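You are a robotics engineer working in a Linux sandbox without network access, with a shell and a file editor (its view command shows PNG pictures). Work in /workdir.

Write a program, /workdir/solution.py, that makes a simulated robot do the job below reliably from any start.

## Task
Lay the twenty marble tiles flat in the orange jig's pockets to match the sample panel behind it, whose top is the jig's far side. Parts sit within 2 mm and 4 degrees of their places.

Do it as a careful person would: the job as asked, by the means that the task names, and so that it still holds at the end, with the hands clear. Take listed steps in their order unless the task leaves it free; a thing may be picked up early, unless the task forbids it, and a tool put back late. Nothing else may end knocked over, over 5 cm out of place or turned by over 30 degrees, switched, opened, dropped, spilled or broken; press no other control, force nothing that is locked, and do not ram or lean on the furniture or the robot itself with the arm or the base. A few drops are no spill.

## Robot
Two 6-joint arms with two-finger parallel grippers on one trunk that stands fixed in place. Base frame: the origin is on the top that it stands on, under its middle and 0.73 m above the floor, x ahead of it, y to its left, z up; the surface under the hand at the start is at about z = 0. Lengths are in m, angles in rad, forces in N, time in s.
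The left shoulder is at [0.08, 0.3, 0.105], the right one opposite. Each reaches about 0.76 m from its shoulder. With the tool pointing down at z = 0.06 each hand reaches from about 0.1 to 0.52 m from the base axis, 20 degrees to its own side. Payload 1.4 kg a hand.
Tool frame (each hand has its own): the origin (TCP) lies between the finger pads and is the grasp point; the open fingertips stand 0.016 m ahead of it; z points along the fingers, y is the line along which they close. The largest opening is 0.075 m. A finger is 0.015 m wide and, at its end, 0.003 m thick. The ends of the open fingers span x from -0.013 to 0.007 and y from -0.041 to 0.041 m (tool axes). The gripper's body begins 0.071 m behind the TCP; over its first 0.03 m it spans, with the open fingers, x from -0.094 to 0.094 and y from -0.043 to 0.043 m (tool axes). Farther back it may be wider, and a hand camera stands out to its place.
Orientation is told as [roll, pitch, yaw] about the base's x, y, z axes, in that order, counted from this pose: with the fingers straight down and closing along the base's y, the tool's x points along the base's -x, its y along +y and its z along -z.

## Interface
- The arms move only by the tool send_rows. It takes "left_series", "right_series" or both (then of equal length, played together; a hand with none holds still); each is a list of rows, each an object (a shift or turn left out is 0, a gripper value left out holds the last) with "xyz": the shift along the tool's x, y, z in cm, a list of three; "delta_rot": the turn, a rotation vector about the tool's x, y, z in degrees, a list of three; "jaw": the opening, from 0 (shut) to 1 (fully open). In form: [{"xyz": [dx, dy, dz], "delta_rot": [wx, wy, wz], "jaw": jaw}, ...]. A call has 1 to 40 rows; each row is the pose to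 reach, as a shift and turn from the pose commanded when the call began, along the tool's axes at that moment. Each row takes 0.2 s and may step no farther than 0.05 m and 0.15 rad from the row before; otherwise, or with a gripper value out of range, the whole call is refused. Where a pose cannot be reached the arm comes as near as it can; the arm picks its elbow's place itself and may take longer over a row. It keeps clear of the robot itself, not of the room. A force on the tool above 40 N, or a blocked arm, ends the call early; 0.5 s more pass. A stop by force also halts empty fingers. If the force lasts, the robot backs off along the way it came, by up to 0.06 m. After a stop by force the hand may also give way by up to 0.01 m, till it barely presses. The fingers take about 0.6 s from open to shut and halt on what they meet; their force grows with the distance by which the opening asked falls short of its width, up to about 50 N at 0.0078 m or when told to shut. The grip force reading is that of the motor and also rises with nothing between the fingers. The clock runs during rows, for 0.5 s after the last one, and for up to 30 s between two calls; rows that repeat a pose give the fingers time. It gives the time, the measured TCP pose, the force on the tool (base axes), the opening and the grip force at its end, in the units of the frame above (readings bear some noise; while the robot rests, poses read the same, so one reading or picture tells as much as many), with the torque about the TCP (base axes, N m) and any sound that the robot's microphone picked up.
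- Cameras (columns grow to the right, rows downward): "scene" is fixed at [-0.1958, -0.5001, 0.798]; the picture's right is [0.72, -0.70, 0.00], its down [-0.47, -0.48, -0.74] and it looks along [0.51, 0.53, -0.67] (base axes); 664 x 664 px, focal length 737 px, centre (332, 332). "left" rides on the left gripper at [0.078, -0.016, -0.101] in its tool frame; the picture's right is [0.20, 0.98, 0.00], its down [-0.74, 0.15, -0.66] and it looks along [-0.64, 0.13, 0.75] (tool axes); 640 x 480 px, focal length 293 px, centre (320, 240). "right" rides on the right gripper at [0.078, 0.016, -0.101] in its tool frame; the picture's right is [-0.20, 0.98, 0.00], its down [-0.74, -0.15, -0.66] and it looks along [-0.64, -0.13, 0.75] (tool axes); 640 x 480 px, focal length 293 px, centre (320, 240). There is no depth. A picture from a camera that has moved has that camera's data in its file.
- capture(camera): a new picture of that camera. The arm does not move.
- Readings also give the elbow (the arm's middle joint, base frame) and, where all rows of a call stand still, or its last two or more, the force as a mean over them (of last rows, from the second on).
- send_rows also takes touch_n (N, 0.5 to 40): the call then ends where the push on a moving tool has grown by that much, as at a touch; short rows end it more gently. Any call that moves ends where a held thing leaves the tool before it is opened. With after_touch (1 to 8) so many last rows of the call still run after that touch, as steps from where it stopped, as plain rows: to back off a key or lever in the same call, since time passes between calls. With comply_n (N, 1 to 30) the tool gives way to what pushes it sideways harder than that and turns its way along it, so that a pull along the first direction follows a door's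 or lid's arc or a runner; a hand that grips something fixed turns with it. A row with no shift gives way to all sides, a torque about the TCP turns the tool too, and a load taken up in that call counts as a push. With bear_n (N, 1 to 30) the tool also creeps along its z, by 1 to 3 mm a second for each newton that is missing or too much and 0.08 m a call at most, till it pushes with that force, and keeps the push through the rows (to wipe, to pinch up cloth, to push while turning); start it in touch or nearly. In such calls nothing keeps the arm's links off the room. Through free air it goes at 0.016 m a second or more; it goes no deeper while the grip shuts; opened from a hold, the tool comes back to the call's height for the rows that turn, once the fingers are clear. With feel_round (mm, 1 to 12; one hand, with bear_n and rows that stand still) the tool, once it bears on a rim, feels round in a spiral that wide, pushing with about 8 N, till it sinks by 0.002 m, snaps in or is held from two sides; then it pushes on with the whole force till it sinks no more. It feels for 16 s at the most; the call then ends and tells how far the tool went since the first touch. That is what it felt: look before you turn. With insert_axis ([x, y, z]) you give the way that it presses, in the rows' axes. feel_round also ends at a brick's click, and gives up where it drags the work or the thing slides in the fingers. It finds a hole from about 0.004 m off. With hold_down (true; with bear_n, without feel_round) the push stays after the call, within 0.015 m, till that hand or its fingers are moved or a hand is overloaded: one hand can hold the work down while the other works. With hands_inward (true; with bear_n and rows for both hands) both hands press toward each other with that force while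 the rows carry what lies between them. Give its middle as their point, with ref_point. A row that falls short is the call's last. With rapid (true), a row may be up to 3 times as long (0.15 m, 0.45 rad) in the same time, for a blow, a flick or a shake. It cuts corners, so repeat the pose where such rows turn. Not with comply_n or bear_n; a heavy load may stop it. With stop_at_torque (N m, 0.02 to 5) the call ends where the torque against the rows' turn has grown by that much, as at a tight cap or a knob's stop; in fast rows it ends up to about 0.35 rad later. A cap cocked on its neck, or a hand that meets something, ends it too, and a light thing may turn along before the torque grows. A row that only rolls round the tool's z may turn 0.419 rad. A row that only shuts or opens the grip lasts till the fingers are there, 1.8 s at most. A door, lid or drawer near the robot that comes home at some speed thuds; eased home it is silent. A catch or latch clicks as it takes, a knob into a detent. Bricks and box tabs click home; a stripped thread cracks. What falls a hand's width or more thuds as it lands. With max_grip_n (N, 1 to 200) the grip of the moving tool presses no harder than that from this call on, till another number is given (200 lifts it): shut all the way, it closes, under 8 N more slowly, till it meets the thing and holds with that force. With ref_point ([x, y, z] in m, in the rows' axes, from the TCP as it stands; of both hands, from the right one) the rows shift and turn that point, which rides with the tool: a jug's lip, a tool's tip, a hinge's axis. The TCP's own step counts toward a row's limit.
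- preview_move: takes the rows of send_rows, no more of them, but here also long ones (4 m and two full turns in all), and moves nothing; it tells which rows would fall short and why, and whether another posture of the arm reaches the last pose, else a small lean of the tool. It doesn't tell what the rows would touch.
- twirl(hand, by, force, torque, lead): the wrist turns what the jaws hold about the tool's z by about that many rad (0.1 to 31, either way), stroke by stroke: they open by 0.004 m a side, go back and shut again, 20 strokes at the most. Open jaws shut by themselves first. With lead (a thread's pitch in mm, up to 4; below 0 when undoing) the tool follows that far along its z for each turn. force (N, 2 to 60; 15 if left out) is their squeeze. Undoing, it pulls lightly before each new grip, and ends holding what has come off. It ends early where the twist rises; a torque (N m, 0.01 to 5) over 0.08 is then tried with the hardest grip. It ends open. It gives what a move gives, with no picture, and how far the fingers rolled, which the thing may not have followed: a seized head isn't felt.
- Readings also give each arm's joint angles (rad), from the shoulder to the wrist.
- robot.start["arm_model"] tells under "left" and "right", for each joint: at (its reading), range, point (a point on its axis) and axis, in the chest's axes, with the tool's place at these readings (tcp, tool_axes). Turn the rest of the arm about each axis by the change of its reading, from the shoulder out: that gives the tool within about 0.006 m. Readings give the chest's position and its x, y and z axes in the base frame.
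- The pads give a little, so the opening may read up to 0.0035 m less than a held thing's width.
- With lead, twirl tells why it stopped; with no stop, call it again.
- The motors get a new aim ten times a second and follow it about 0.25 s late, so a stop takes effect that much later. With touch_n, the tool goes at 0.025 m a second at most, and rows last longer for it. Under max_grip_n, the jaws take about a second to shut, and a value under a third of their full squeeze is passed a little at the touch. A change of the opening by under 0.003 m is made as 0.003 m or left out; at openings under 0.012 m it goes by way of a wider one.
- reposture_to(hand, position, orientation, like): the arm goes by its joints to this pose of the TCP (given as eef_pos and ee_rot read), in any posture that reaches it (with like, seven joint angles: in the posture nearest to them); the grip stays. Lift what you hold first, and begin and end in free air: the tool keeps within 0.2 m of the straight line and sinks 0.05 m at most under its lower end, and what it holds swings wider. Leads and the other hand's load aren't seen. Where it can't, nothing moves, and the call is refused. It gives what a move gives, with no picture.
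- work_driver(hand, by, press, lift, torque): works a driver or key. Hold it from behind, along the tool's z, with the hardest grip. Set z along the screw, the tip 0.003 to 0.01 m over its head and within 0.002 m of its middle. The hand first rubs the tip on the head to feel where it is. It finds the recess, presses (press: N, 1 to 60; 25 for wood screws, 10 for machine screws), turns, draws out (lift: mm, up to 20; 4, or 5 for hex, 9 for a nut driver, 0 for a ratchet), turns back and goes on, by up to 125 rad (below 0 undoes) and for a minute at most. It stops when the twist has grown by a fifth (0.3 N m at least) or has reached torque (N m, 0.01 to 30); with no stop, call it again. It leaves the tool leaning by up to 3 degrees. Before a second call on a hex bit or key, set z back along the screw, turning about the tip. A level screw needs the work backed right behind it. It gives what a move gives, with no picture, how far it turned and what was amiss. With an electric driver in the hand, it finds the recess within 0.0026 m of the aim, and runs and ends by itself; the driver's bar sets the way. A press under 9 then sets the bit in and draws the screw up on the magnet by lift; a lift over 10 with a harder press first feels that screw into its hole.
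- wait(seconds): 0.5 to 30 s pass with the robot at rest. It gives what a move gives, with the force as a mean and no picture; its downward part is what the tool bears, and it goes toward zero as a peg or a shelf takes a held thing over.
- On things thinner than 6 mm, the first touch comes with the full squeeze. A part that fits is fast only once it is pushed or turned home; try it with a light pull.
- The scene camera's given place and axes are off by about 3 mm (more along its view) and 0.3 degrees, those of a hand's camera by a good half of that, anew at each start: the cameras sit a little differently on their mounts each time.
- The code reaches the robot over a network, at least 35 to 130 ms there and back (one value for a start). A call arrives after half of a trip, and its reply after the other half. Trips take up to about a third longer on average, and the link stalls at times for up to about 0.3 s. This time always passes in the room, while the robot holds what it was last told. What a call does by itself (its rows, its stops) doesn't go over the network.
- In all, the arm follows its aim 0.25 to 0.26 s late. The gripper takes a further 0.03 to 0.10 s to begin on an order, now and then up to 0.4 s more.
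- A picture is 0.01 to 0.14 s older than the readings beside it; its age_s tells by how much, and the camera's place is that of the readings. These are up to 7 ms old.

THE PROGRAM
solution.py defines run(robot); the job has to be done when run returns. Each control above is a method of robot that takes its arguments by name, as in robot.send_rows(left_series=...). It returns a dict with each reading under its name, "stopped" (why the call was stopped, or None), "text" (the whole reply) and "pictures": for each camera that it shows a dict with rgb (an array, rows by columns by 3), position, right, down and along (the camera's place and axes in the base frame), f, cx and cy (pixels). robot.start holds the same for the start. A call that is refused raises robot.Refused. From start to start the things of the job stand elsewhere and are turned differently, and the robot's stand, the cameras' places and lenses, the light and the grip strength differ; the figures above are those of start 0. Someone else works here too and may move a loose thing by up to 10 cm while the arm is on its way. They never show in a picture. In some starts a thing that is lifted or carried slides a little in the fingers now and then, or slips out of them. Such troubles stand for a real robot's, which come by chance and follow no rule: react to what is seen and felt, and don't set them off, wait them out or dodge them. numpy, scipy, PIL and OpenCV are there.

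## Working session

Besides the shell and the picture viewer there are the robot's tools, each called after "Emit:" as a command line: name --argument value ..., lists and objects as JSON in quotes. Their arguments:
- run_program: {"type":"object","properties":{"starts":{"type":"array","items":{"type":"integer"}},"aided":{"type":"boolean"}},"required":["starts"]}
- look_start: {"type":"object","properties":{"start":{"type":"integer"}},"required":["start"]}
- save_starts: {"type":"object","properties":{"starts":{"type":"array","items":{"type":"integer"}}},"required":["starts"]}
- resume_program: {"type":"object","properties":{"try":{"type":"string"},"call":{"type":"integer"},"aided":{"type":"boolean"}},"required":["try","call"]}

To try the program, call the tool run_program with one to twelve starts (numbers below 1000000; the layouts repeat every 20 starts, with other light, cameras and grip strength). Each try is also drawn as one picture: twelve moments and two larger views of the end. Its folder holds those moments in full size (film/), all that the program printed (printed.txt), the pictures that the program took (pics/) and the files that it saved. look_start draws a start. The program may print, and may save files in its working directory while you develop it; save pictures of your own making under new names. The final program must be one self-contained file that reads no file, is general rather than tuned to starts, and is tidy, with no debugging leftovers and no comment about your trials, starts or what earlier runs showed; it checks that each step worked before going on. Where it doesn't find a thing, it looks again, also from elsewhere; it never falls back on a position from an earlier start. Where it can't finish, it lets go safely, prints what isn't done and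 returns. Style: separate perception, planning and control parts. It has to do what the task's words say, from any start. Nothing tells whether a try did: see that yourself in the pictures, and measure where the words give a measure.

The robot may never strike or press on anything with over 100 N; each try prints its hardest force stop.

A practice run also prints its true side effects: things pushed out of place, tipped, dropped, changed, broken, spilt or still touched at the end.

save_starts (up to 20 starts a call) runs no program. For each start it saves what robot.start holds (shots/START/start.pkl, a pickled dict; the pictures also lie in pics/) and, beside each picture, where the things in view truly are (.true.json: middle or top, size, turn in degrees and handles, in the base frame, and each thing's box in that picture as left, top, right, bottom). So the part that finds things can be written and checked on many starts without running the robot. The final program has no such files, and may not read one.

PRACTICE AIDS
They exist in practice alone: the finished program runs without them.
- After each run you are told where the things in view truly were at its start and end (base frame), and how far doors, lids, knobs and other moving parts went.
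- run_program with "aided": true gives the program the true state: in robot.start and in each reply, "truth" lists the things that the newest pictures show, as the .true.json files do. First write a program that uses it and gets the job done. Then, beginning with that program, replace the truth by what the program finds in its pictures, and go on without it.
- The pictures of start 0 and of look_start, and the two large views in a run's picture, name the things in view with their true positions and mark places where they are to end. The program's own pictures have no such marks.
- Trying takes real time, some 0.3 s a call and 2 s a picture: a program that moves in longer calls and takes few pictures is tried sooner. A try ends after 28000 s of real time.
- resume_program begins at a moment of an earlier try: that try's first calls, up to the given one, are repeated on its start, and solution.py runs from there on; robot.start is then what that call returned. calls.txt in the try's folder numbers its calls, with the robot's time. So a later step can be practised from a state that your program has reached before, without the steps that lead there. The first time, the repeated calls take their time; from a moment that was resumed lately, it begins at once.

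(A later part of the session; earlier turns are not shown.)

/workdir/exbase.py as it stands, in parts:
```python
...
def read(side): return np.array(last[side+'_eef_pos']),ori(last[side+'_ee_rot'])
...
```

View /workdir/v/a.png

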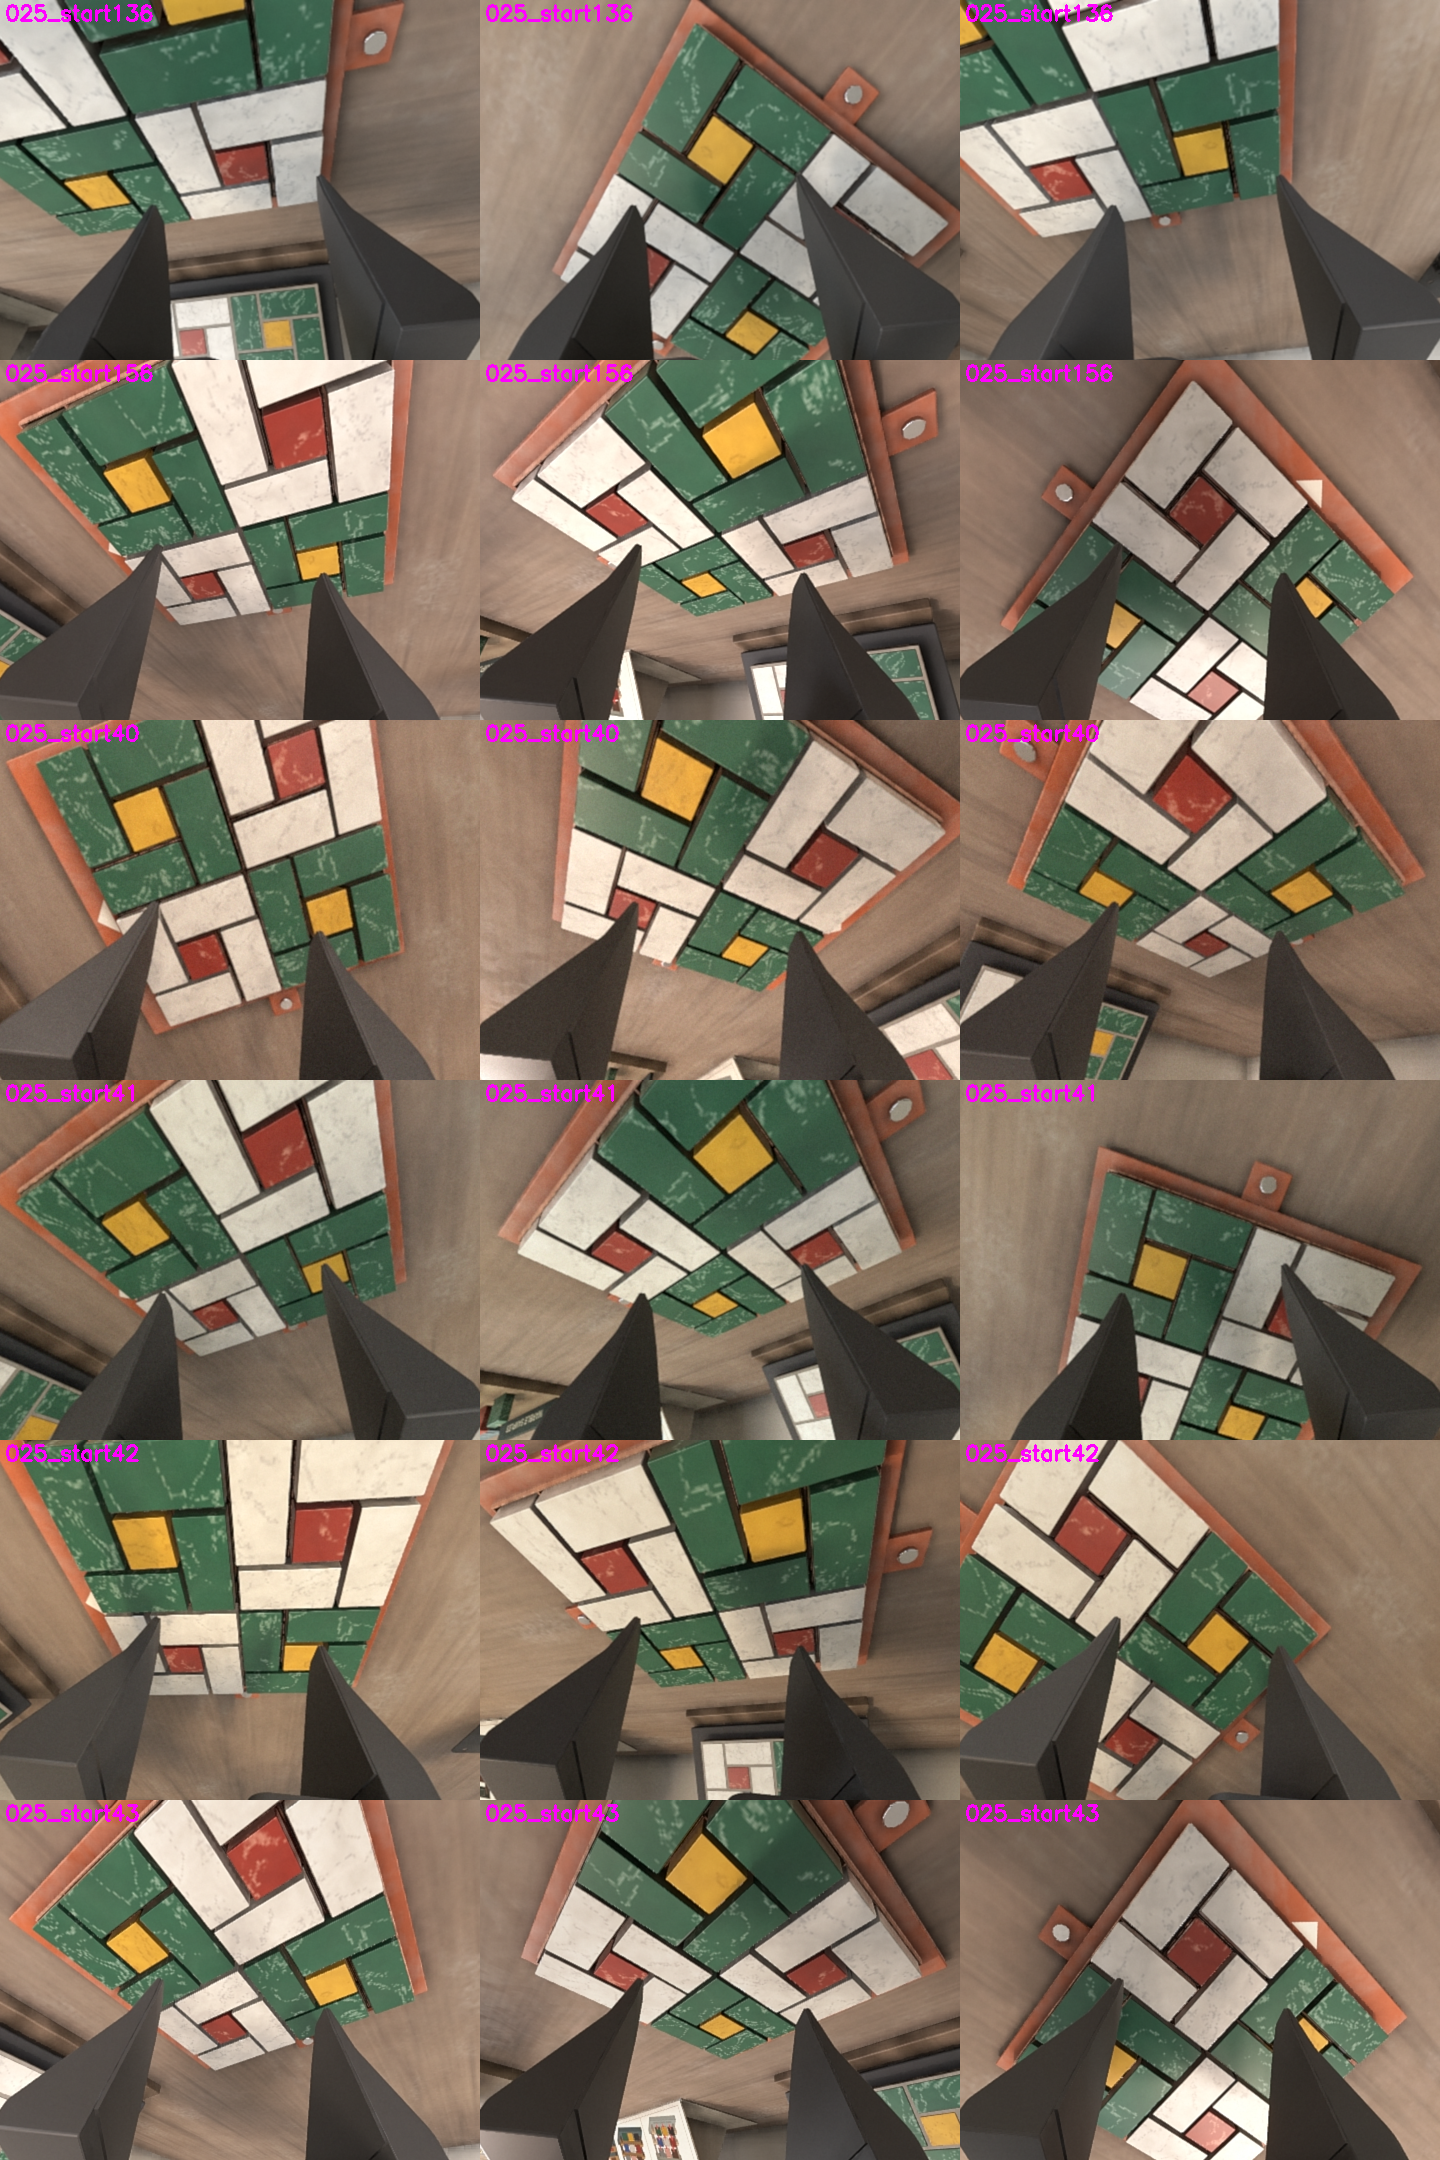

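```bash
cd /workdir && cat parts/b_psearch.py parts/b_qjig.py
```

```text
# ---- Weighing many poses at once -----------------------------------------------------

STRETCH = 9 * MM
CHANCE_EDGE = 0.3


@functools.lru_cache
def probes(size):
    """For a box: short stretches of its edges with the two faces that meet there, and spots on its faces with theirs."""
    half, unit = np.array(size) / 2, np.eye(3)
    ticks = [(np.arange(count) + 0.5) / count * 2 - 1 for count in np.round(2 * half / STRETCH)]
    stretches, meeting, spots, normals = [], [], [], []
    for a, b, c in ((0, 1, 2), (1, 2, 0), (2, 0, 1)):
        for first, second, tick in itertools.product((-unit[b], unit[b]), (-unit[c], unit[c]), ticks[a]):
            stretches.append(first + second + np.outer(tick + np.linspace(-0.7, 0.7, 4) / len(ticks[a]), unit[a]))
            meeting.append([first, second])
        for normal, u, v in itertools.product((-unit[a], unit[a]), ticks[b], ticks[c]):
            spots.append(normal + u * unit[b] + v * unit[c])
            normals.append(normal)
    return np.array(stretches) * (half - BEVEL), np.array(meeting), np.array(spots) * half, np.array(normals)


def edge_strength(view, pixels):
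    """How plainly an edge runs along each of these rows of pixels, up to about one; also their lengths."""
    along = pixels[:, -1] - pixels[:, 0]
    length = np.linalg.norm(along, axis=1) + 1e-6
    across, down = (sample(image, pixels).mean(1) for image in view.slopes)
    return np.linalg.norm(across * along[:, 1:] - down * along[:, :1], axis=1) / length, length


def evidence(view, tile, poses, others):
    """How much the picture's edges and colours speak for each of these poses of the tile; zero is neutral.

    Also gives what a perfect match of the parts that show would have scored.
    """
    stretches, meeting, spots, normals = probes(tile.size)
    eyes = apply(inverse(poses), view.eye)
    others = [other for other in others if other.distance(poses[::len(poses) // 40 + 1, :3, 3]).min() < 0.06]

    facing = (np.einsum("gfk,nk->ngf", meeting, eyes) > np.abs(meeting) @ tile.half).any(-1)
    owner, index = np.nonzero(facing)
    points = apply(poses[owner], stretches[index])
    pixels = view.project(points)
    strength, length = edge_strength(view, pixels)
    weight = np.minimum(length / 9, 1) * view.is_clear(pixels).all(1) * ~hidden_by(view, points.mean(1), others)
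    score, most = (np.bincount(owner, weight * (value - CHANCE_EDGE), len(poses)) for value in (strength, 1))

    slant = (eyes @ normals.T - np.abs(normals) @ tile.half) / np.linalg.norm(eyes, axis=1, keepdims=True)
    owner, index = np.nonzero(slant > 0.1)
    points = apply(poses[owner], spots[index][:, None])[:, 0]
    weight = 0.3 * slant[owner, index] * view.shows(points, others)
    likeness = sample(view.colours[tile.colour], view.project(points))
    return score + np.bincount(owner, weight * (2 * likeness - 1), len(poses)), most + np.bincount(owner, weight, len(poses))


def best_pose(merit, poses, covariance, rounds=4):
    """The pose of greatest merit, sought in ever smaller random steps from the best of these poses."""
    rng = np.random.default_rng(0)
    merits = merit(poses)
    for scale in 0.6 ** np.arange(rounds):
        leaders = poses[np.argsort(-merits)[:20]]
        steps = rng.multivariate_normal(np.zeros(6), covariance * scale ** 2, (15, len(leaders)))
        poses = np.concatenate([leaders, nudge(leaders, steps).reshape(-1, 4, 4)])
        merits = merit(poses)
    return poses[merits.argmax()], merits.max()


def poses_round(pose, covariance, count):
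    steps = np.random.default_rng(0).multivariate_normal(np.zeros(6), covariance, count)
    return nudge(pose, np.r_[np.zeros((1, 6)), steps])


RELIEF_STEP, RELIEF_SIZE = 0.5 * MM, 721


def resting_poses(size, jig, tiles, places):
    """How a box of this size comes to lie on the bench, the jig and these tiles, when let down at each (x, y, yaw)."""
    middle = places[:, :2].mean(0)

    def cells(points):
        return np.round((points[..., :2] - middle) / RELIEF_STEP + RELIEF_SIZE // 2).astype(np.int32)

    relief = np.zeros((RELIEF_SIZE, RELIEF_SIZE), np.float32)
    cv2.fillConvexPoly(relief, cells(apply(jig, np.insert(PLATE, 2, 0, axis=1))), FLOOR)
    for ends in apply(jig, RIBS.reshape(-1, 3)).reshape(-1, 2, 3):
        cv2.line(relief, *map(tuple, cells(ends).tolist()), RIB_TOP, 1, cv2.LINE_4)
    for tile in sorted(tiles, key=lambda tile: tile.pose[2, 3]):
        cv2.fillConvexPoly(relief, cv2.convexHull(cells(tile.corners())), tile.corners()[:, 2].max())

    corners = np.array([(1, 1), (-1, 1), (-1, -1), (1, -1), (1, 1)]) * size[:2] / 2
    rim = np.concatenate([np.linspace(a, b, int(np.linalg.norm(b - a) / (0.8 * RELIEF_STEP)))
                          for a, b in zip(corners, corners[1:])])
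    level = make_pose(turn_z(places[:, 2]), np.insert(places[:, :2], 2, 0, axis=1))
    under = np.clip(cells(apply(level, np.insert(rim, 2, 0, axis=1))), 0, RELIEF_SIZE - 1)
    runs = len(rim) // 5
    heights = relief[under[..., 1], under[..., 0]][:, :5 * runs].reshape(-1, runs, 5).max(2)
    rim = np.float32(rim[2:5 * runs:5])

    slopes = np.zeros((len(places), 2), np.float32)
    steps = np.float32(list(itertools.product((0, -1, 1, -2, 2), repeat=2)))
    for stride in 0.25 * 0.5 ** np.arange(6, dtype=np.float32):
        lifts = ((heights - slopes @ rim.T)[:, None] - stride * steps @ rim.T).max(2)
        slopes += stride * steps[lifts.argmin(1)]
    tilts = turn(np.c_[np.arctan(slopes[:, 1]), -np.arctan(slopes[:, 0]), np.zeros(len(slopes))])
    return level @ make_pose(tilts, lifts.min(1)[:, None] * [0, 0, 1]) @ make_pose(position=(0, 0, size[2] / 2))


@functools.lru_cache
def ways_to_lie(size):
    """Poses, from its proper one, that a tile can have in or on its pocket; also which of them are seated."""
    pocket = next(pocket for pocket in POCKETS if pocket[2:] == ((2, 1) if size == LONG else (1, 1)))
    proper = pocket_pose(np.eye(4), pocket)
    shifts = np.array([-3.5, -2.5, -1.7, -0.8, -0.4, 0, 0.4, 0.8, 1.7, 2.5, 3.5]) * MM
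    yaws = np.array([-6, -3, -1.2, 0, 1.2, 3, 6]) * DEG
    places = np.array(list(itertools.product(shifts, shifts, yaws))) + [*proper[:2, 3], 0]
    poses = inverse(proper) @ resting_poses(size, np.eye(4), [], places)
    return poses, poses[:, 2, 3] < 0.5 * MM


def place_loose(view, guesses, others):
    """The tile near these guesses at it that the picture speaks for most.

    From afar, glare can make one colour look like another, so a close view has the last word on it.
    """
    tile, covariance = guesses[0], flat_spread(3 * MM, 3 * DEG)
    starts = np.concatenate([poses_round(guess.pose, covariance, 150) for guess in guesses])
    pose, _ = best_pose(lambda poses: evidence(view, tile, poses, others)[0], starts, covariance / 9, 3)
    is_close = np.linalg.norm(pose[:3, 3] - view.eye) < 0.19
    colours = [tile.colour] + [colour for colour, size in TILE_SIZES.items() if is_close and size == tile.size]
    return max((Tile(colour, pose, covariance) for colour in colours), key=lambda rival: match_of([view], rival, others))


def place_held(view, held, slide):
    """Moves a held tile to where the picture has it; its prior goes along if it has plainly slid."""
    expected, covariance = held.prior

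    def surprise(poses):
        steps = difference(poses, expected)
        return [0.5 * np.sum(steps @ np.linalg.inv(matrix) * steps, axis=-1) for matrix in (covariance, slide)]

    def merit(poses):
        stayed, slid = surprise(poses)
        return evidence(view, held, poses, [])[0] - 0.5 * np.minimum(stayed, 5 + slid)

    starts = np.r_[poses_round(expected, covariance, 400), poses_round(expected, slide, 1200)]
    held.pose, _ = best_pose(merit, starts, covariance / 2)
    stayed, slid = surprise(held.pose)
    if stayed > 5 + slid:
        held.prior = held.pose, covariance


def match_of(views, tile, others):
    """The share of a perfect match that the tile's pose gets in these views."""
    score, most = np.sum([evidence(view, tile, tile.pose[None], others) for view in views], axis=0)[:, 0]
    return score / max(most, 3)


def beyond_known(view, colour, jig, tiles):
    """A copy of the view in which the known things' edges and colours speak for nothing else.

    Where their edges show as they should, that speaks against anything lying on them.
    """
    lines, borne_out, alike = np.zeros((3, *view.clear.shape), np.float32)

    def draw(stretches):
        pixels = view.project(stretches)
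        pixels = pixels[view.is_clear(pixels).all(1)]
        strengths = [edge_strength(view, pixels + shift)[0] for shift in itertools.product((-1.2, 0, 1.2), repeat=2)]
        for ends, strength in zip(np.round(pixels[:, ::3]).astype(int).tolist(), ramp(np.max(strengths, axis=0), 0.35, 0.75)):
            cv2.line(lines, *ends, 1)
            cv2.line(borne_out, *ends, float(strength) - 0.5)

    ribs = np.linspace(RIBS[:, 0], RIBS[:, 1], 14, axis=1)[:, 1:-1]
    draw(apply(jig, ribs.reshape(-1, 4, 3)))
    for tile in sorted(tiles, key=lambda tile: -tile.distance(view.eye)):
        stretches, meeting, _, _ = probes(tile.size)
        outline = silhouette(view, tile)
        lines[outline], borne_out[outline], alike[outline] = 0, 0, tile.colour == colour
        draw(apply(tile.pose, stretches[(meeting @ apply(inverse(tile.pose), view.eye) > np.abs(meeting) @ tile.half).any(-1)]))
    rest = copy.copy(view)
    rest.slopes = [image * (1 - 0.6 * cv2.dilate(lines, np.ones((5, 5))))[..., None] for image in view.slopes]
    rest.colours = {colour: np.minimum(view.colours[colour], 1 - 0.5 * cv2.dilate(alike, np.ones((3, 3))))
                    - 10 * cv2.GaussianBlur(borne_out, (0, 0), 4)}
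    return rest


def find_stray(views, colour, spot, reach, jig, others):
    """The tile of this colour near the spot, however it lies or stands, apart from the others; or None."""
    views = [beyond_known(view, colour, jig, others) for view in views]
    ticks = np.arange(-reach, reach, 1.8 * MM)
    middles = spot[:2] + np.array([offset for offset in itertools.product(ticks, ticks) if np.hypot(*offset) < reach])
    patch = np.array(list(itertools.product((-7 * MM, 0, 7 * MM), (-7 * MM, 0, 7 * MM), [0])))
    likely = np.zeros(len(middles))
    for height in np.arange(12, 46, 4) * MM:
        pixels = [view.project(np.insert(middles, 2, height, axis=1)[:, None] + patch) for view in views]
        clear = np.array([view.is_clear(spots) for view, spots in zip(views, pixels)])
        alike = np.array([sample(view.colours[colour], spots) for view, spots in zip(views, pixels)])
        likely = np.maximum(likely, np.sum(alike * clear, axis=(0, 2)) / np.maximum(clear.sum((0, 2)), 12))
    middles = middles[np.argsort(-likely)[:min(np.sum(likely > 0.4), 500)]]
    if len(middles) == 0:
        return None
    length, width, thickness = TILE_SIZES[colour]
    found = []
    for size in {(length, width, thickness), (length, thickness, width), (width, thickness, length)}:
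        tile = Tile(colour, np.eye(4), None, size)

        def merit(poses):
            return sum(evidence(view, tile, poses, others)[0] for view in views)

        starts = []
        for yaw in np.arange(0, tile.symmetry, 5 * DEG):
            poses = resting_poses(size, jig, others, np.insert(middles, 2, yaw, axis=1))
            starts.append(poses[np.argsort(-merit(poses))[:10]])
        pose, score = best_pose(merit, np.concatenate(starts), spread(*[1.2 * MM] * 3, 3 * DEG, 3 * DEG, 2 * DEG), 6)
        found.append((score, tile.moved_to(pose, None)))
    tile = max(found, key=lambda entry: entry[0])[1]
    tile.match = match_of(views, tile, others)
    return tile


# ---- The jig and the sample panel ----------------------------------------------------

def match_jig(view, middle=(0.35, 0.0), reach=0.4, yaws=tuple(np.arange(-45, 45, 3) * DEG)):
    """The jig's pose within reach of middle that best explains the orange plate and its ribs, or None."""
    step, size = 2 * MM, 171
    orange = cv2.morphologyEx(view.colours["orange"], cv2.MORPH_CLOSE, np.ones((5, 5))) * view.clear
    grey = np.clip(view.rgb[..., 1], 0, 255).astype(np.uint8)
    ridges = cv2.GaussianBlur(ramp(view.rgb[..., 1] - cv2.medianBlur(grey, 7), 2, 14) * orange, (0, 0), 1.2)
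    span = size + 2 * int(reach / step)
    orange, wood = (plan_view(view, image, middle, FLOOR, span, step) for image in (orange, view.colours["wood"] * view.clear))
    ridges = cv2.GaussianBlur(plan_view(view, ridges, middle, RIB_TOP, span, step), (0, 0), 0.8)
    best = None, 0.0
    for yaw in yaws:
        flat = turn_z(yaw)[:2, :2]
        plate = drawn(PLATE @ flat.T, size, step)
        ring = cv2.dilate(plate, np.ones((17, 17))) - plate
        ribs = np.zeros((size, size), np.uint8)
        cv2.polylines(ribs, list(np.round(((RIBS[..., :2] @ flat.T)[..., ::-1] / step + size // 2) * 16).astype(np.int32)),
                      False, 255, 1, cv2.LINE_AA, 4)
        ribs = np.float32(ribs / ribs.sum()) - plate / plate.sum()
        score = (cv2.matchTemplate(orange, (plate - 2 * ring) / plate.sum(), cv2.TM_CCORR)
                 - cv2.matchTemplate(wood, plate / plate.sum(), cv2.TM_CCORR) + 2 * cv2.matchTemplate(ridges, ribs, cv2.TM_CCORR))
        at = np.unravel_index(score.argmax(), score.shape)
        if score[at] > best[1]:
            best = make_pose(turn_z(yaw), [*(middle + (np.array(at) - len(score) // 2) * step), 0]), score[at]
    return best[0]


def find_jig(view):
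    """The jig's pose from a camera whose own pose is trusted, or None; also the share of its ribs that showed."""
    jig = match_jig(view)
    if jig is None:
        return None, 0
    trial = copy.copy(view)
    slopes = carried_step(jig[:3, 3], view.eye)
    trial.prior = view.pose, slopes @ flat_spread(4 * MM, 2 * DEG) @ slopes.T
    fit(trial, (4, 3, 2, 1.5), jig)
    jig = view.pose @ inverse(trial.pose) @ jig
    return make_pose(turn_z(yaw_of(jig)), [*jig[:2, 3], 0]), trial.support * (trial.seen > 20)


def cells_of(pocket):
    row, column, rows, columns = pocket
    return np.array([(c + 0.5, r + 0.5) for r in range(row, row + rows) for c in range(column, column + columns)])


def read_panel(view, jig):
    """Each pocket's colour on the sample panel, or None where the panel doesn't show plainly.

    The four small tiles fix the panel's grid in the picture; every cell is then read at several points.
    """
    colours = view.colours
    warm = np.maximum(np.maximum(colours["red"], colours["orange"]), colours["yellow"]) * view.clear
    blobs = cv2.morphologyEx((warm > 0.5).astype(np.uint8), cv2.MORPH_CLOSE, np.ones((3, 3)))
    _, _, stats, centres = cv2.connectedComponentsWithStats(blobs)
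    behind = apply(inverse(jig), view.on_plane(centres, TILE_HEIGHT))[:, 0] > PLATE[:, 0].max() + 0.03
    spots = centres[behind & (stats[:, cv2.CC_STAT_AREA] > 40) & (stats[:, cv2.CC_STAT_AREA] < 5000)][:16]
    squares = np.float32([cells_of(pocket)[0] for pocket in POCKETS if pocket[2:] == (1, 1)])
    in_cell = np.array([[0, 0], [0.25, 0.25], [0.25, -0.25], [-0.25, 0.25], [-0.25, -0.25]])
    upright = make_pose(position=apply(jig, [0.25, 0, 0.1])) @ make_pose(jig[:3, :3])
    best = None, 0.55
    for chosen in itertools.combinations(spots, 4):
        eye = apply(inverse(upright), view.eye)
        rays = np.c_[(np.array(chosen) - view.centre) / view.focal, np.ones(4)] @ (upright[:3, :3].T @ view.pose[:3, :3]).T
        hits = eye - rays * eye[0] / np.maximum(rays[:, :1], 1e-3)
        order = sorted(range(4), key=lambda k: -hits[k, 2])
        order = sorted(order[:2], key=lambda k: -hits[k, 1]) + sorted(order[2:], key=lambda k: -hits[k, 1])
        mapping = cv2.getPerspectiveTransform(squares, np.float32(chosen)[order])
        pattern, worst = [], 1.0
        for pocket in POCKETS:
            pixels = cv2.perspectiveTransform((cells_of(pocket)[:, None] + in_cell).reshape(1, -1, 2), mapping)[0]
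            shares = {name: sample(colours[name] * view.clear, pixels).mean() for name in ("green", "white", "yellow")}
            if pocket[2:] == (1, 1):
                shares = {"yellow": shares["yellow"], "red": sample(warm, pixels).mean() - shares["yellow"]}
            else:
                del shares["yellow"]
            pattern.append(max(shares, key=shares.get))
            worst = min(worst, shares[pattern[-1]])
            if worst < best[1]:
                break
        else:
            best = dict(zip(POCKETS, pattern)), worst
    return best


def align_with_jig(view, jig):
    """Moves a camera whose pose is only roughly known to where the jig's ribs fit; False if they never do."""
    expected, covariance = view.prior
    starts = np.random.default_rng(0).multivariate_normal(np.zeros(6), covariance / 2, 15)
    for step in [np.zeros(6), *starts]:
        view.pose = nudge(expected, step)
        found = match_jig(view, jig[:2, 3], 0.07, yaw_of(jig) + np.arange(-9, 10, 3) * DEG)
        if found is not None:
            view.pose = jig @ inverse(found) @ view.pose
            fit(view, (14, 10, 6, 3, 1.5), jig)
            if view.support > 0.8 and view.seen > 80:
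                return True
    view.pose, view.covariance = view.prior
    return False
```

```bash
cd /workdir && cat parts/[a-y]_*.py > v/final.py && python - <<'E'
import ast,re,collections
src=open('/workdir/v/final.py').read(); tree=ast.parse(src)
print(len(src.splitlines()),'lines; longest',max(map(len,src.splitlines())), [i+1 for i,l in enumerate(src.splitlines()) if len(l)>130])
names=collections.Counter(re.findall(r'[A-Za-z_]\w*',src))
for node in ast.walk(tree):
    if isinstance(node,(ast.FunctionDef,ast.ClassDef)) and names[node.name]<2: print('unused def',node.name)
    if isinstance(node,ast.Name) and isinstance(node.ctx,ast.Store) and names[node.id]<2: print('unused var',node.id,node.lineno)
    if isinstance(node,ast.Attribute) and isinstance(node.ctx,ast.Store) and names[node.attr]<2: print('unused attr',node.attr)
for fn in ast.walk(tree):
    if isinstance(fn,ast.FunctionDef):
        loads={n.id for n in ast.walk(fn) if isinstance(n,ast.Name) and isinstance(n.ctx,ast.Load)}
        for n in ast.walk(fn):
            if isinstance(n,ast.Name) and isinstance(n.ctx,ast.Store) and n.id not in loads and n.id!='_': print('unused local',fn.name,n.id)
        for a in fn.args.args:
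            if a.arg not in loads and a.arg!='self': print('unused arg',fn.name,a.arg)
print(re.findall(r'.*(?:print\(|open\(|pickle|truth).*',src))
E
```

```text
2447 lines; longest 130 []
['        self.open = self.is_open(self.ground[..., :2])', '    def is_open(self, xy):', '            if not self.bench.is_open(there.xy) or any(box.distance(swept).min() < 2 * MM for box in solids):', '            print(f"Setback: {setback}")', '        print(f"Stopped: {setback}")', '    print("\\n".join(f"Not done: {what}" for what in job.undone()) or "All twenty tiles lie in their pockets.")']
```

```bash
cd /workdir && cat parts/[a-y]_*.py > solution.py && wc -l solution.py && python -c "import solution; print('ok')" && timeout 500 python t19.py 4 7 16 6 2>&1 | tail -30
```

```text
2447 solution.py
ok
4 scene 18 2.8 known 19 laid 19 l l l l l l l l l l l5 l l5 r5 r15 r15 l15 r20 [L30!] l [60, 60, 60, 60] left [] park [50, -70] 26
7 scene 17 2.5 known 20 laid 20 l l l l l l l l l l l l l r r r r r r5! [L35!] l [60, 60, 60, 60] left [] park [40, -70] 25
16 scene 13 2.0 known 18 laid 18 l l l l l l l l l5 l l r r r r r5 r10 [L35!] l [60] left [] park [30, -70] 20
6 scene 13 1.8 known 18 laid 18 l l l l l l l l l5 r r r r10 r5 r5 l10! [R30!] r5 [L40!] l [60, 60, 60, 60] left [] park [30, -70] 25
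```

Emit:
run_program --starts '[45,48,204,206,49,216]'

```text
start 45: the program ran to its end; ended at 912 s after 635 calls; force stops 0; side effects: none; picture: runs/026_start45/film.png
truly, at the start (base frame, m): white marble tile middle [0.134, -0.17, 0.008], turned 61.0 degrees; white marble tile middle [0.374, -0.354, 0.008], turned -70.0 degrees; green marble tile middle [0.311, 0.259, 0.008], turned -112.0 degrees; green marble tile middle [0.203, -0.202, 0.008], turned -64.0 degrees; red marble square middle [0.523, 0.211, 0.008], turned 9.0 degrees; white marble tile middle [0.157, 0.067, 0.008], turned -91.0 degrees; yellow marble square middle [0.586, -0.249, 0.008], turned -77.0 degrees; green marble tile middle [0.369, 0.229, 0.008], turned -78.0 degrees; white marble tile middle [0.22, -0.302, 0.008], turned -95.0 degrees; green marble tile middle [0.136, 0.153, 0.008], turned -84.0 degrees; green marble tile middle [0.368, 0.113, 0.008], turned -96.0 degrees; green marble tile middle [0.377, -0.256, 0.008], turned -74.0 degrees; white marble tile middle [0.29, -0.239, 0.008], turned -109.0 degrees; white marble tile middle [0.462, -0.379, 0.008], turned 157.0 degrees; yellow marble square middle [0.255, 0.174, 0.008], turned 5.0 degrees; green marble tile middle [0.208, 0.134, 0.008], turned -96.0 degrees
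truly, at the end (base frame, m): white marble tile middle [0.272, -0.08, 0.016], turned 90.0 degrees; white marble tile middle [0.334, -0.111, 0.016], turned -90.0 degrees; green marble tile middle [0.272, 0.01, 0.016], turned 90.0 degrees; green marble tile middle [0.424, -0.11, 0.016], turned -90.0 degrees; red marble square middle [0.393, -0.005, 0.016], turned -90.0 degrees; white marble tile middle [0.362, 0.01, 0.016], turned -90.0 degrees; yellow marble square middle [0.394, -0.095, 0.016], turned -90.0 degrees; green marble tile middle [0.317, 0.025, 0.016], turned 0.0 degrees; white marble tile middle [0.288, -0.125, 0.016], turned 180.0 degrees; green marble tile middle [0.409, -0.064, 0.016], turned 0.0 degrees; green marble tile middle [0.288, -0.034, 0.016], turned 0.0 degrees; green marble tile middle [0.378, -0.126, 0.016], turned -180.0 degrees; white marble tile middle [0.318, -0.066, 0.016], turned 180.0 degrees; white marble tile middle [0.378, -0.035, 0.016], turned 180.0 degrees; yellow marble square middle [0.303, -0.005, 0.016], turned 0.0 degrees; green marble tile middle [0.362, -0.079, 0.016], turned 90.0 degrees
All twenty tiles lie in their pockets.

start 48: the program ran to its end; ended at 1038 s after 709 calls; force stops 0; side effects: none; picture: runs/026_start48/film.png
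truly, at the start (base frame, m): white marble tile middle [0.159, -0.093, 0.008], turned 26.0 degrees; white marble tile middle [0.363, -0.296, 0.008], turned -7.0 degrees; green marble tile middle [0.318, 0.302, 0.008], turned -89.0 degrees; green marble tile middle [0.302, -0.298, 0.008], turned -95.0 degrees; red marble square middle [0.581, 0.192, 0.008], turned -132.0 degrees; white marble tile middle [0.17, 0.184, 0.008], turned -117.0 degrees; yellow marble square middle [0.455, -0.198, 0.008], turned 85.0 degrees; green marble tile middle [0.364, 0.268, 0.008], turned -93.0 degrees; white marble tile middle [0.17, -0.244, 0.008], turned 71.0 degrees; green marble tile middle [0.19, 0.301, 0.008], turned -56.0 degrees; green marble tile middle [0.37, 0.184, 0.008], turned -139.0 degrees; green marble tile middle [0.372, -0.211, 0.008], turned -100.0 degrees; white marble tile middle [0.254, -0.217, 0.008], turned -111.0 degrees; white marble tile middle [0.464, -0.297, 0.008], turned -74.0 degrees; yellow marble square middle [0.516, 0.357, 0.008], turned -13.0 degrees; green marble tile middle [0.201, 0.102, 0.008], turned -66.0 degrees
truly, at the end (base frame, m): white marble tile middle [0.363, 0.06, 0.016], turned -90.0 degrees; white marble tile middle [0.333, -0.059, 0.016], turned 90.0 degrees; green marble tile middle [0.318, 0.075, 0.016], turned 180.0 degrees; green marble tile middle [0.377, -0.075, 0.016], turned -180.0 degrees; red marble square middle [0.393, 0.045, 0.016], turned -90.0 degrees; white marble tile middle [0.424, 0.03, 0.016], turned -90.0 degrees; yellow marble square middle [0.393, -0.045, 0.016], turned 89.0 degrees; green marble tile middle [0.288, 0.016, 0.016], turned -180.0 degrees; white marble tile middle [0.273, -0.03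, 0.016], turned 90.0 degrees; green marble tile middle [0.273, 0.06, 0.016], turned -90.0 degrees; green marble tile middle [0.362, -0.031, 0.016], turned -90.0 degrees; green marble tile middle [0.424, -0.06, 0.016], turned -90.0 degrees; white marble tile middle [0.288, -0.076, 0.016], turned 180.0 degrees; white marble tile middle [0.318, -0.014, 0.016], turned 180.0 degrees; yellow marble square middle [0.303, 0.045, 0.016], turned 0.0 degrees; green marble tile middle [0.408, -0.016, 0.016], turned 0.0 degrees
Setback: the fingers didn't get hold of a white tile
Setback: the tile has slid too far in the fingers to be laid
Setback: a red tile slipped out of the fingers
All twenty tiles lie in their pockets.

start 204: the program ran to its end; ended at 987 s after 571 calls; force stops 0; side effects: none; picture: runs/026_start204/film.png
truly, at the start (base frame, m): white marble tile middle [0.172, -0.027, 0.008], turned -88.0 degrees; white marble tile middle [0.367, -0.158, 0.008], turned -97.0 degrees; green marble tile middle [0.301, 0.457, 0.008], turned -101.0 degrees; green marble tile middle [0.299, -0.146, 0.008], turned -112.0 degrees; red marble square middle [0.486, 0.193, 0.008], turned 108.0 degrees; white marble tile middle [0.158, 0.266, 0.008], turned -92.0 degrees; yellow marble square middle [0.444, -0.147, 0.008], turned 90.0 degrees; green marble tile middle [0.355, 0.466, 0.008], turned -81.0 degrees; white marble tile middle [0.116, -0.104, 0.008], turned 153.0 degrees; green marble tile middle [0.232, 0.353, 0.008], turned -36.0 degrees; green marble tile middle [0.355, 0.379, 0.008], turned -90.0 degrees; green marble tile middle [0.373, -0.023, 0.008], turned -95.0 degrees; white marble tile middle [0.303, -0.01, 0.008], turned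 -4.0 degrees; white marble tile middle [0.503, -0.071, 0.008], turned -91.0 degrees; yellow marble square middle [0.499, 0.37, 0.008], turned -97.0 degrees; green marble tile middle [0.305, 0.309, 0.008], turned -75.0 degrees
truly, at the end (base frame, m): white marble tile middle [0.318, 0.136, 0.016], turned 0.0 degrees; white marble tile middle [0.289, 0.074, 0.016], turned -180.0 degrees; green marble tile middle [0.273, 0.211, 0.016], turned -90.0 degrees; green marble tile middle [0.378, 0.074, 0.016], turned 0.0 degrees; red marble square middle [0.393, 0.196, 0.016], turned 90.0 degrees; white marble tile middle [0.363, 0.211, 0.016], turned -90.0 degrees; yellow marble square middle [0.394, 0.105, 0.016], turned 0.0 degrees; green marble tile middle [0.318, 0.226, 0.016], turned -180.0 degrees; white marble tile middle [0.272, 0.121, 0.016], turned 90.0 degrees; green marble tile middle [0.288, 0.164, 0.016], turned 0.0 degrees; green marble tile middle [0.333, 0.181, 0.016], turned 90.0 degrees; green marble tile middle [0.423, 0.09, 0.016], turned -90.0 degrees; white marble tile middle [0.423, 0.18, 0.016], turned 90.0 degrees; white marble tile middle [0.333, 0.089, 0.016], turned -90.0 degrees; yellow marble square middle [0.303, 0.195, 0.016], turned -180.0 degrees; green marble tile middle [0.364, 0.12, 0.016], turned 90.0 degrees
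Setback: a green tile slipped out of the fingers
Setback: a white tile slipped out of the fingers
Setback: the left hand fell short
Setback: the fingers didn't get hold of a white tile
Setback: the tile has slid too far in the fingers to be laid
All twenty tiles lie in their pockets.

start 206: the program ran to its end; ended at 1074 s after 700 calls; force stops 0; side effects: none; picture: runs/026_start206/film.png
truly, at the start (base frame, m): white marble tile middle [0.216, -0.086, 0.008], turned -62.0 degrees; white marble tile middle [0.364, -0.219, 0.008], turned -90.0 degrees; green marble tile middle [0.311, 0.315, 0.008], turned -98.0 degrees; green marble tile middle [0.308, -0.224, 0.008], turned -91.0 degrees; red marble square middle [0.679, 0.236, 0.008], turned -167.0 degrees; white marble tile middle [0.218, 0.18, 0.008], turned -115.0 degrees; yellow marble square middle [0.6, -0.125, 0.008], turned 164.0 degrees; green marble tile middle [0.369, 0.337, 0.008], turned -83.0 degrees; white marble tile middle [0.108, -0.167, 0.008], turned 132.0 degrees; green marble tile middle [0.192, 0.3, 0.008], turned -76.0 degrees; green marble tile middle [0.366, 0.262, 0.008], turned -85.0 degrees; green marble tile middle [0.363, -0.125, 0.008], turned -92.0 degrees; white marble tile middle [0.3, -0.122, 0.008], turned -112.0 degrees; white marble tile middle [0.514, -0.193, 0.008], turned -77.0 degrees; yellow marble square middle [0.495, 0.334, 0.008], turned 0.0 degrees; green marble tile middle [0.29, 0.221, 0.008], turned -93.0 degrees
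truly, at the end (base frame, m): white marble tile middle [0.378, 0.064, 0.016], turned 180.0 degrees; white marble tile middle [0.288, -0.026, 0.016], turned -180.0 degrees; green marble tile middle [0.333, 0.08, 0.016], turned -90.0 degrees; green marble tile middle [0.378, -0.026, 0.016], turned 0.0 degrees; red marble square middle [0.392, 0.095, 0.016], turned -180.0 degrees; white marble tile middle [0.363, 0.11, 0.016], turned -90.0 degrees; yellow marble square middle [0.393, 0.005, 0.016], turned 90.0 degrees; green marble tile middle [0.318, 0.126, 0.016], turned 180.0 degrees; white marble tile middle [0.274, 0.02, 0.016], turned 90.0 degrees; green marble tile middle [0.273, 0.11, 0.016], turned -90.0 degrees; green marble tile middle [0.409, 0.034, 0.016], turned 0.0 degrees; green marble tile middle [0.362, 0.02, 0.016], turned -90.0 degrees; white marble tile middle [0.423, 0.08, 0.016], turned -90.0 degrees; white marble tile middle [0.333, -0.011, 0.016], turned 90.0 degrees; yellow marble square middle [0.304, 0.095, 0.016], turned 90.0 degrees; green marble tile middle [0.288, 0.064, 0.016], turned -180.0 degrees
Setback: the fingers didn't get hold of a white tile
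Setback: the fingers didn't get hold of a yellow tile
Setback: the fingers didn't get hold of a white tile
Setback: the tile has slid too far in the fingers to be laid
Setback: the left camera's picture doesn't match the jig
All twenty tiles lie in their pockets.

start 49: the program ran to its end; ended at 1009 s after 634 calls; force stops 0; side effects: none; picture: runs/026_start49/film.png
truly, at the start (base frame, m): white marble tile middle [0.223, -0.116, 0.008], turned -62.0 degrees; white marble tile middle [0.498, -0.209, 0.008], turned -87.0 degrees; green marble tile middle [0.312, 0.287, 0.008], turned 72.0 degrees; green marble tile middle [0.301, -0.275, 0.008], turned -93.0 degrees; red marble square middle [0.197, 0.072, 0.008], turned 75.0 degrees; white marble tile middle [0.223, 0.169, 0.008], turned -85.0 degrees; yellow marble square middle [0.486, -0.119, 0.008], turned 143.0 degrees; green marble tile middle [0.483, 0.294, 0.008], turned -101.0 degrees; white marble tile middle [0.25, -0.246, 0.008], turned -79.0 degrees; green marble tile middle [0.133, 0.215, 0.008], turned -87.0 degrees; green marble tile middle [0.365, 0.185, 0.008], turned -50.0 degrees; green marble tile middle [0.361, -0.23, 0.008], turned -90.0 degrees; white marble tile middle [0.305, -0.168, 0.008], turned -172.0 degrees; white marble tile middle [0.434, -0.267, 0.008], turned -93.0 degrees; yellow marble square middle [0.248, 0.314, 0.008], turned 109.0 degrees; green marble tile middle [0.294, 0.179, 0.008], turned -80.0 degrees
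truly, at the end (base frame, m): white marble tile middle [0.424, 0.03, 0.016], turned -90.0 degrees; white marble tile middle [0.378, 0.014, 0.016], turned 0.0 degrees; green marble tile middle [0.318, 0.076, 0.016], turned 0.0 degrees; green marble tile middle [0.378, -0.076, 0.016], turned 180.0 degrees; red marble square middle [0.302, -0.045, 0.016], turned 0.0 degrees; white marble tile middle [0.362, 0.06, 0.016], turned -90.0 degrees; yellow marble square middle [0.393, -0.045, 0.016], turned 180.0 degrees; green marble tile middle [0.333, 0.031, 0.016], turned 90.0 degrees; white marble tile middle [0.287, -0.076, 0.016], turned 180.0 degrees; green marble tile middle [0.273, 0.061, 0.016], turned -90.0 degrees; green marble tile middle [0.362, -0.03, 0.016], turned -90.0 degrees; green marble tile middle [0.424, -0.06, 0.016], turned 90.0 degrees; white marble tile middle [0.273, -0.029, 0.016], turned -90.0 degrees; white marble tile middle [0.333, -0.06, 0.016], turned -89.0 degrees; yellow marble square middle [0.302, 0.046, 0.016], turned 90.0 degrees; green marble tile middle [0.288, 0.014, 0.016], turned 0.0 degrees
Setback: a white tile slipped out of the fingers
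Setback: a yellow tile slipped out of the fingers
Setback: the fingers didn't get hold of a white tile
All twenty tiles lie in their pockets.

start 216: the program ran to its end; ended at 1093 s after 682 calls; force stops 1, the hardest at 40 N; side effects: none; picture: runs/026_start216/film.png
truly, at the start (base frame, m): white marble tile middle [0.144, -0.053, 0.008], turned -100.0 degrees; white marble tile middle [0.36, -0.244, 0.008], turned -100.0 degrees; green marble tile middle [0.306, 0.333, 0.008], turned -104.0 degrees; green marble tile middle [0.206, -0.135, 0.008], turned -72.0 degrees; red marble square middle [0.388, 0.423, 0.008], turned 77.0 degrees; white marble tile middle [0.249, 0.258, 0.008], turned -89.0 degrees; yellow marble square middle [0.676, -0.118, 0.008], turned -75.0 degrees; green marble tile middle [0.384, 0.357, 0.008], turned -88.0 degrees; white marble tile middle [0.285, -0.283, 0.008], turned -92.0 degrees; green marble tile middle [0.154, 0.316, 0.008], turned -65.0 degrees; green marble tile middle [0.348, 0.236, 0.008], turned -99.0 degrees; green marble tile middle [0.378, -0.138, 0.008], turned -89.0 degrees; white marble tile middle [0.323, -0.135, 0.008], turned -105.0 degrees; white marble tile middle [0.494, -0.157, 0.008], turned -37.0 degrees; yellow marble square middle [0.273, 0.431, 0.008], turned 175.0 degrees; green marble tile middle [0.196, 0.162, 0.008], turned -114.0 degrees
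truly, at the end (base frame, m): white marble tile middle [0.364, 0.11, 0.016], turned 90.0 degrees; white marble tile middle [0.333, -0.011, 0.016], turned -90.0 degrees; green marble tile middle [0.272, 0.111, 0.016], turned 90.0 degrees; green marble tile middle [0.378, -0.025, 0.016], turned 0.0 degrees; red marble square middle [0.302, 0.004, 0.016], turned 0.0 degrees; white marble tile middle [0.424, 0.08, 0.016], turned 90.0 degrees; yellow marble square middle [0.393, 0.005, 0.016], turned -180.0 degrees; green marble tile middle [0.362, 0.021, 0.016], turned 90.0 degrees; white marble tile middle [0.288, -0.025, 0.016], turned -179.0 degrees; green marble tile middle [0.318, 0.125, 0.016], turned 0.0 degrees; green marble tile middle [0.332, 0.08, 0.016], turned 90.0 degrees; green marble tile middle [0.424, -0.01, 0.016], turned -90.0 degrees; white marble tile middle [0.273, 0.021, 0.016], turned -90.0 degrees; white marble tile middle [0.318, 0.035, 0.016], turned 0.0 degrees; yellow marble square middle [0.303, 0.095, 0.016], turned 90.0 degrees; green marble tile middle [0.287, 0.066, 0.016], turned 180.0 degrees
Setback: a white tile slipped out of the fingers
Setback: there is no room to take a yellow tile this way
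Setback: the right camera's picture doesn't match the jig
Setback: the right hand is held off its place
Setback: the right camera's picture doesn't match the jig
Setback: stopped in row 1 (right hand): the force on the tool passed its limit at 40 N (the readings are from after the stop); the commanded pose is now the measured one
All twenty tiles lie in their pockets.
```

```bash
cd /workdir && cat fin.py; python fin.py 026; ls runs/026_start216 runs/026_start216/film; cat runs/026_start216/printed.txt
```

```text
# the last close pictures of each try of a run
import sys,glob,cv2,numpy as np
ims=[]
for k in sys.argv[1:]:
  for d in sorted(glob.glob('runs/%03d_*'%int(k))):
    fs=sorted((f for f in glob.glob(d+'/pics/*.png') if 'scene' not in f),key=lambda f:int(f.split('/')[-1].split('_')[0]))[-3:]
    for f in fs if len(fs)==3 else []:
        im=cv2.imread(f)[:360,80:560].copy(); cv2.putText(im,d[5:],(5,20),0,.7,(255,0,255),2); ims.append(im)
cv2.imwrite('v/a.png',np.vstack([np.hstack(ims[i:i+3]) for i in range(0,len(ims),3)]))
runs/026_start216:
calls.txt
film
film.png
pics
printed.txt
solution.py

runs/026_start216/film:
00_0s.png
01_35s.png
02_89s.png
03_132s.png
04_189s.png
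05_263s.png
06_367s.png
07_509s.png
08_702s.png
09_821s.png
10_964s.png
11_1093s.png
Setback: a white tile slipped out of the fingers
Setback: there is no room to take a yellow tile this way
Setback: the right camera's picture doesn't match the jig
Setback: the right hand is held off its place
Setback: the right camera's picture doesn't match the jig
Setback: stopped in row 1 (right hand): the force on the tool passed its limit at 40 N (the readings are from after the stop); the commanded pose is now the measured one
All twenty tiles lie in their pockets.
```

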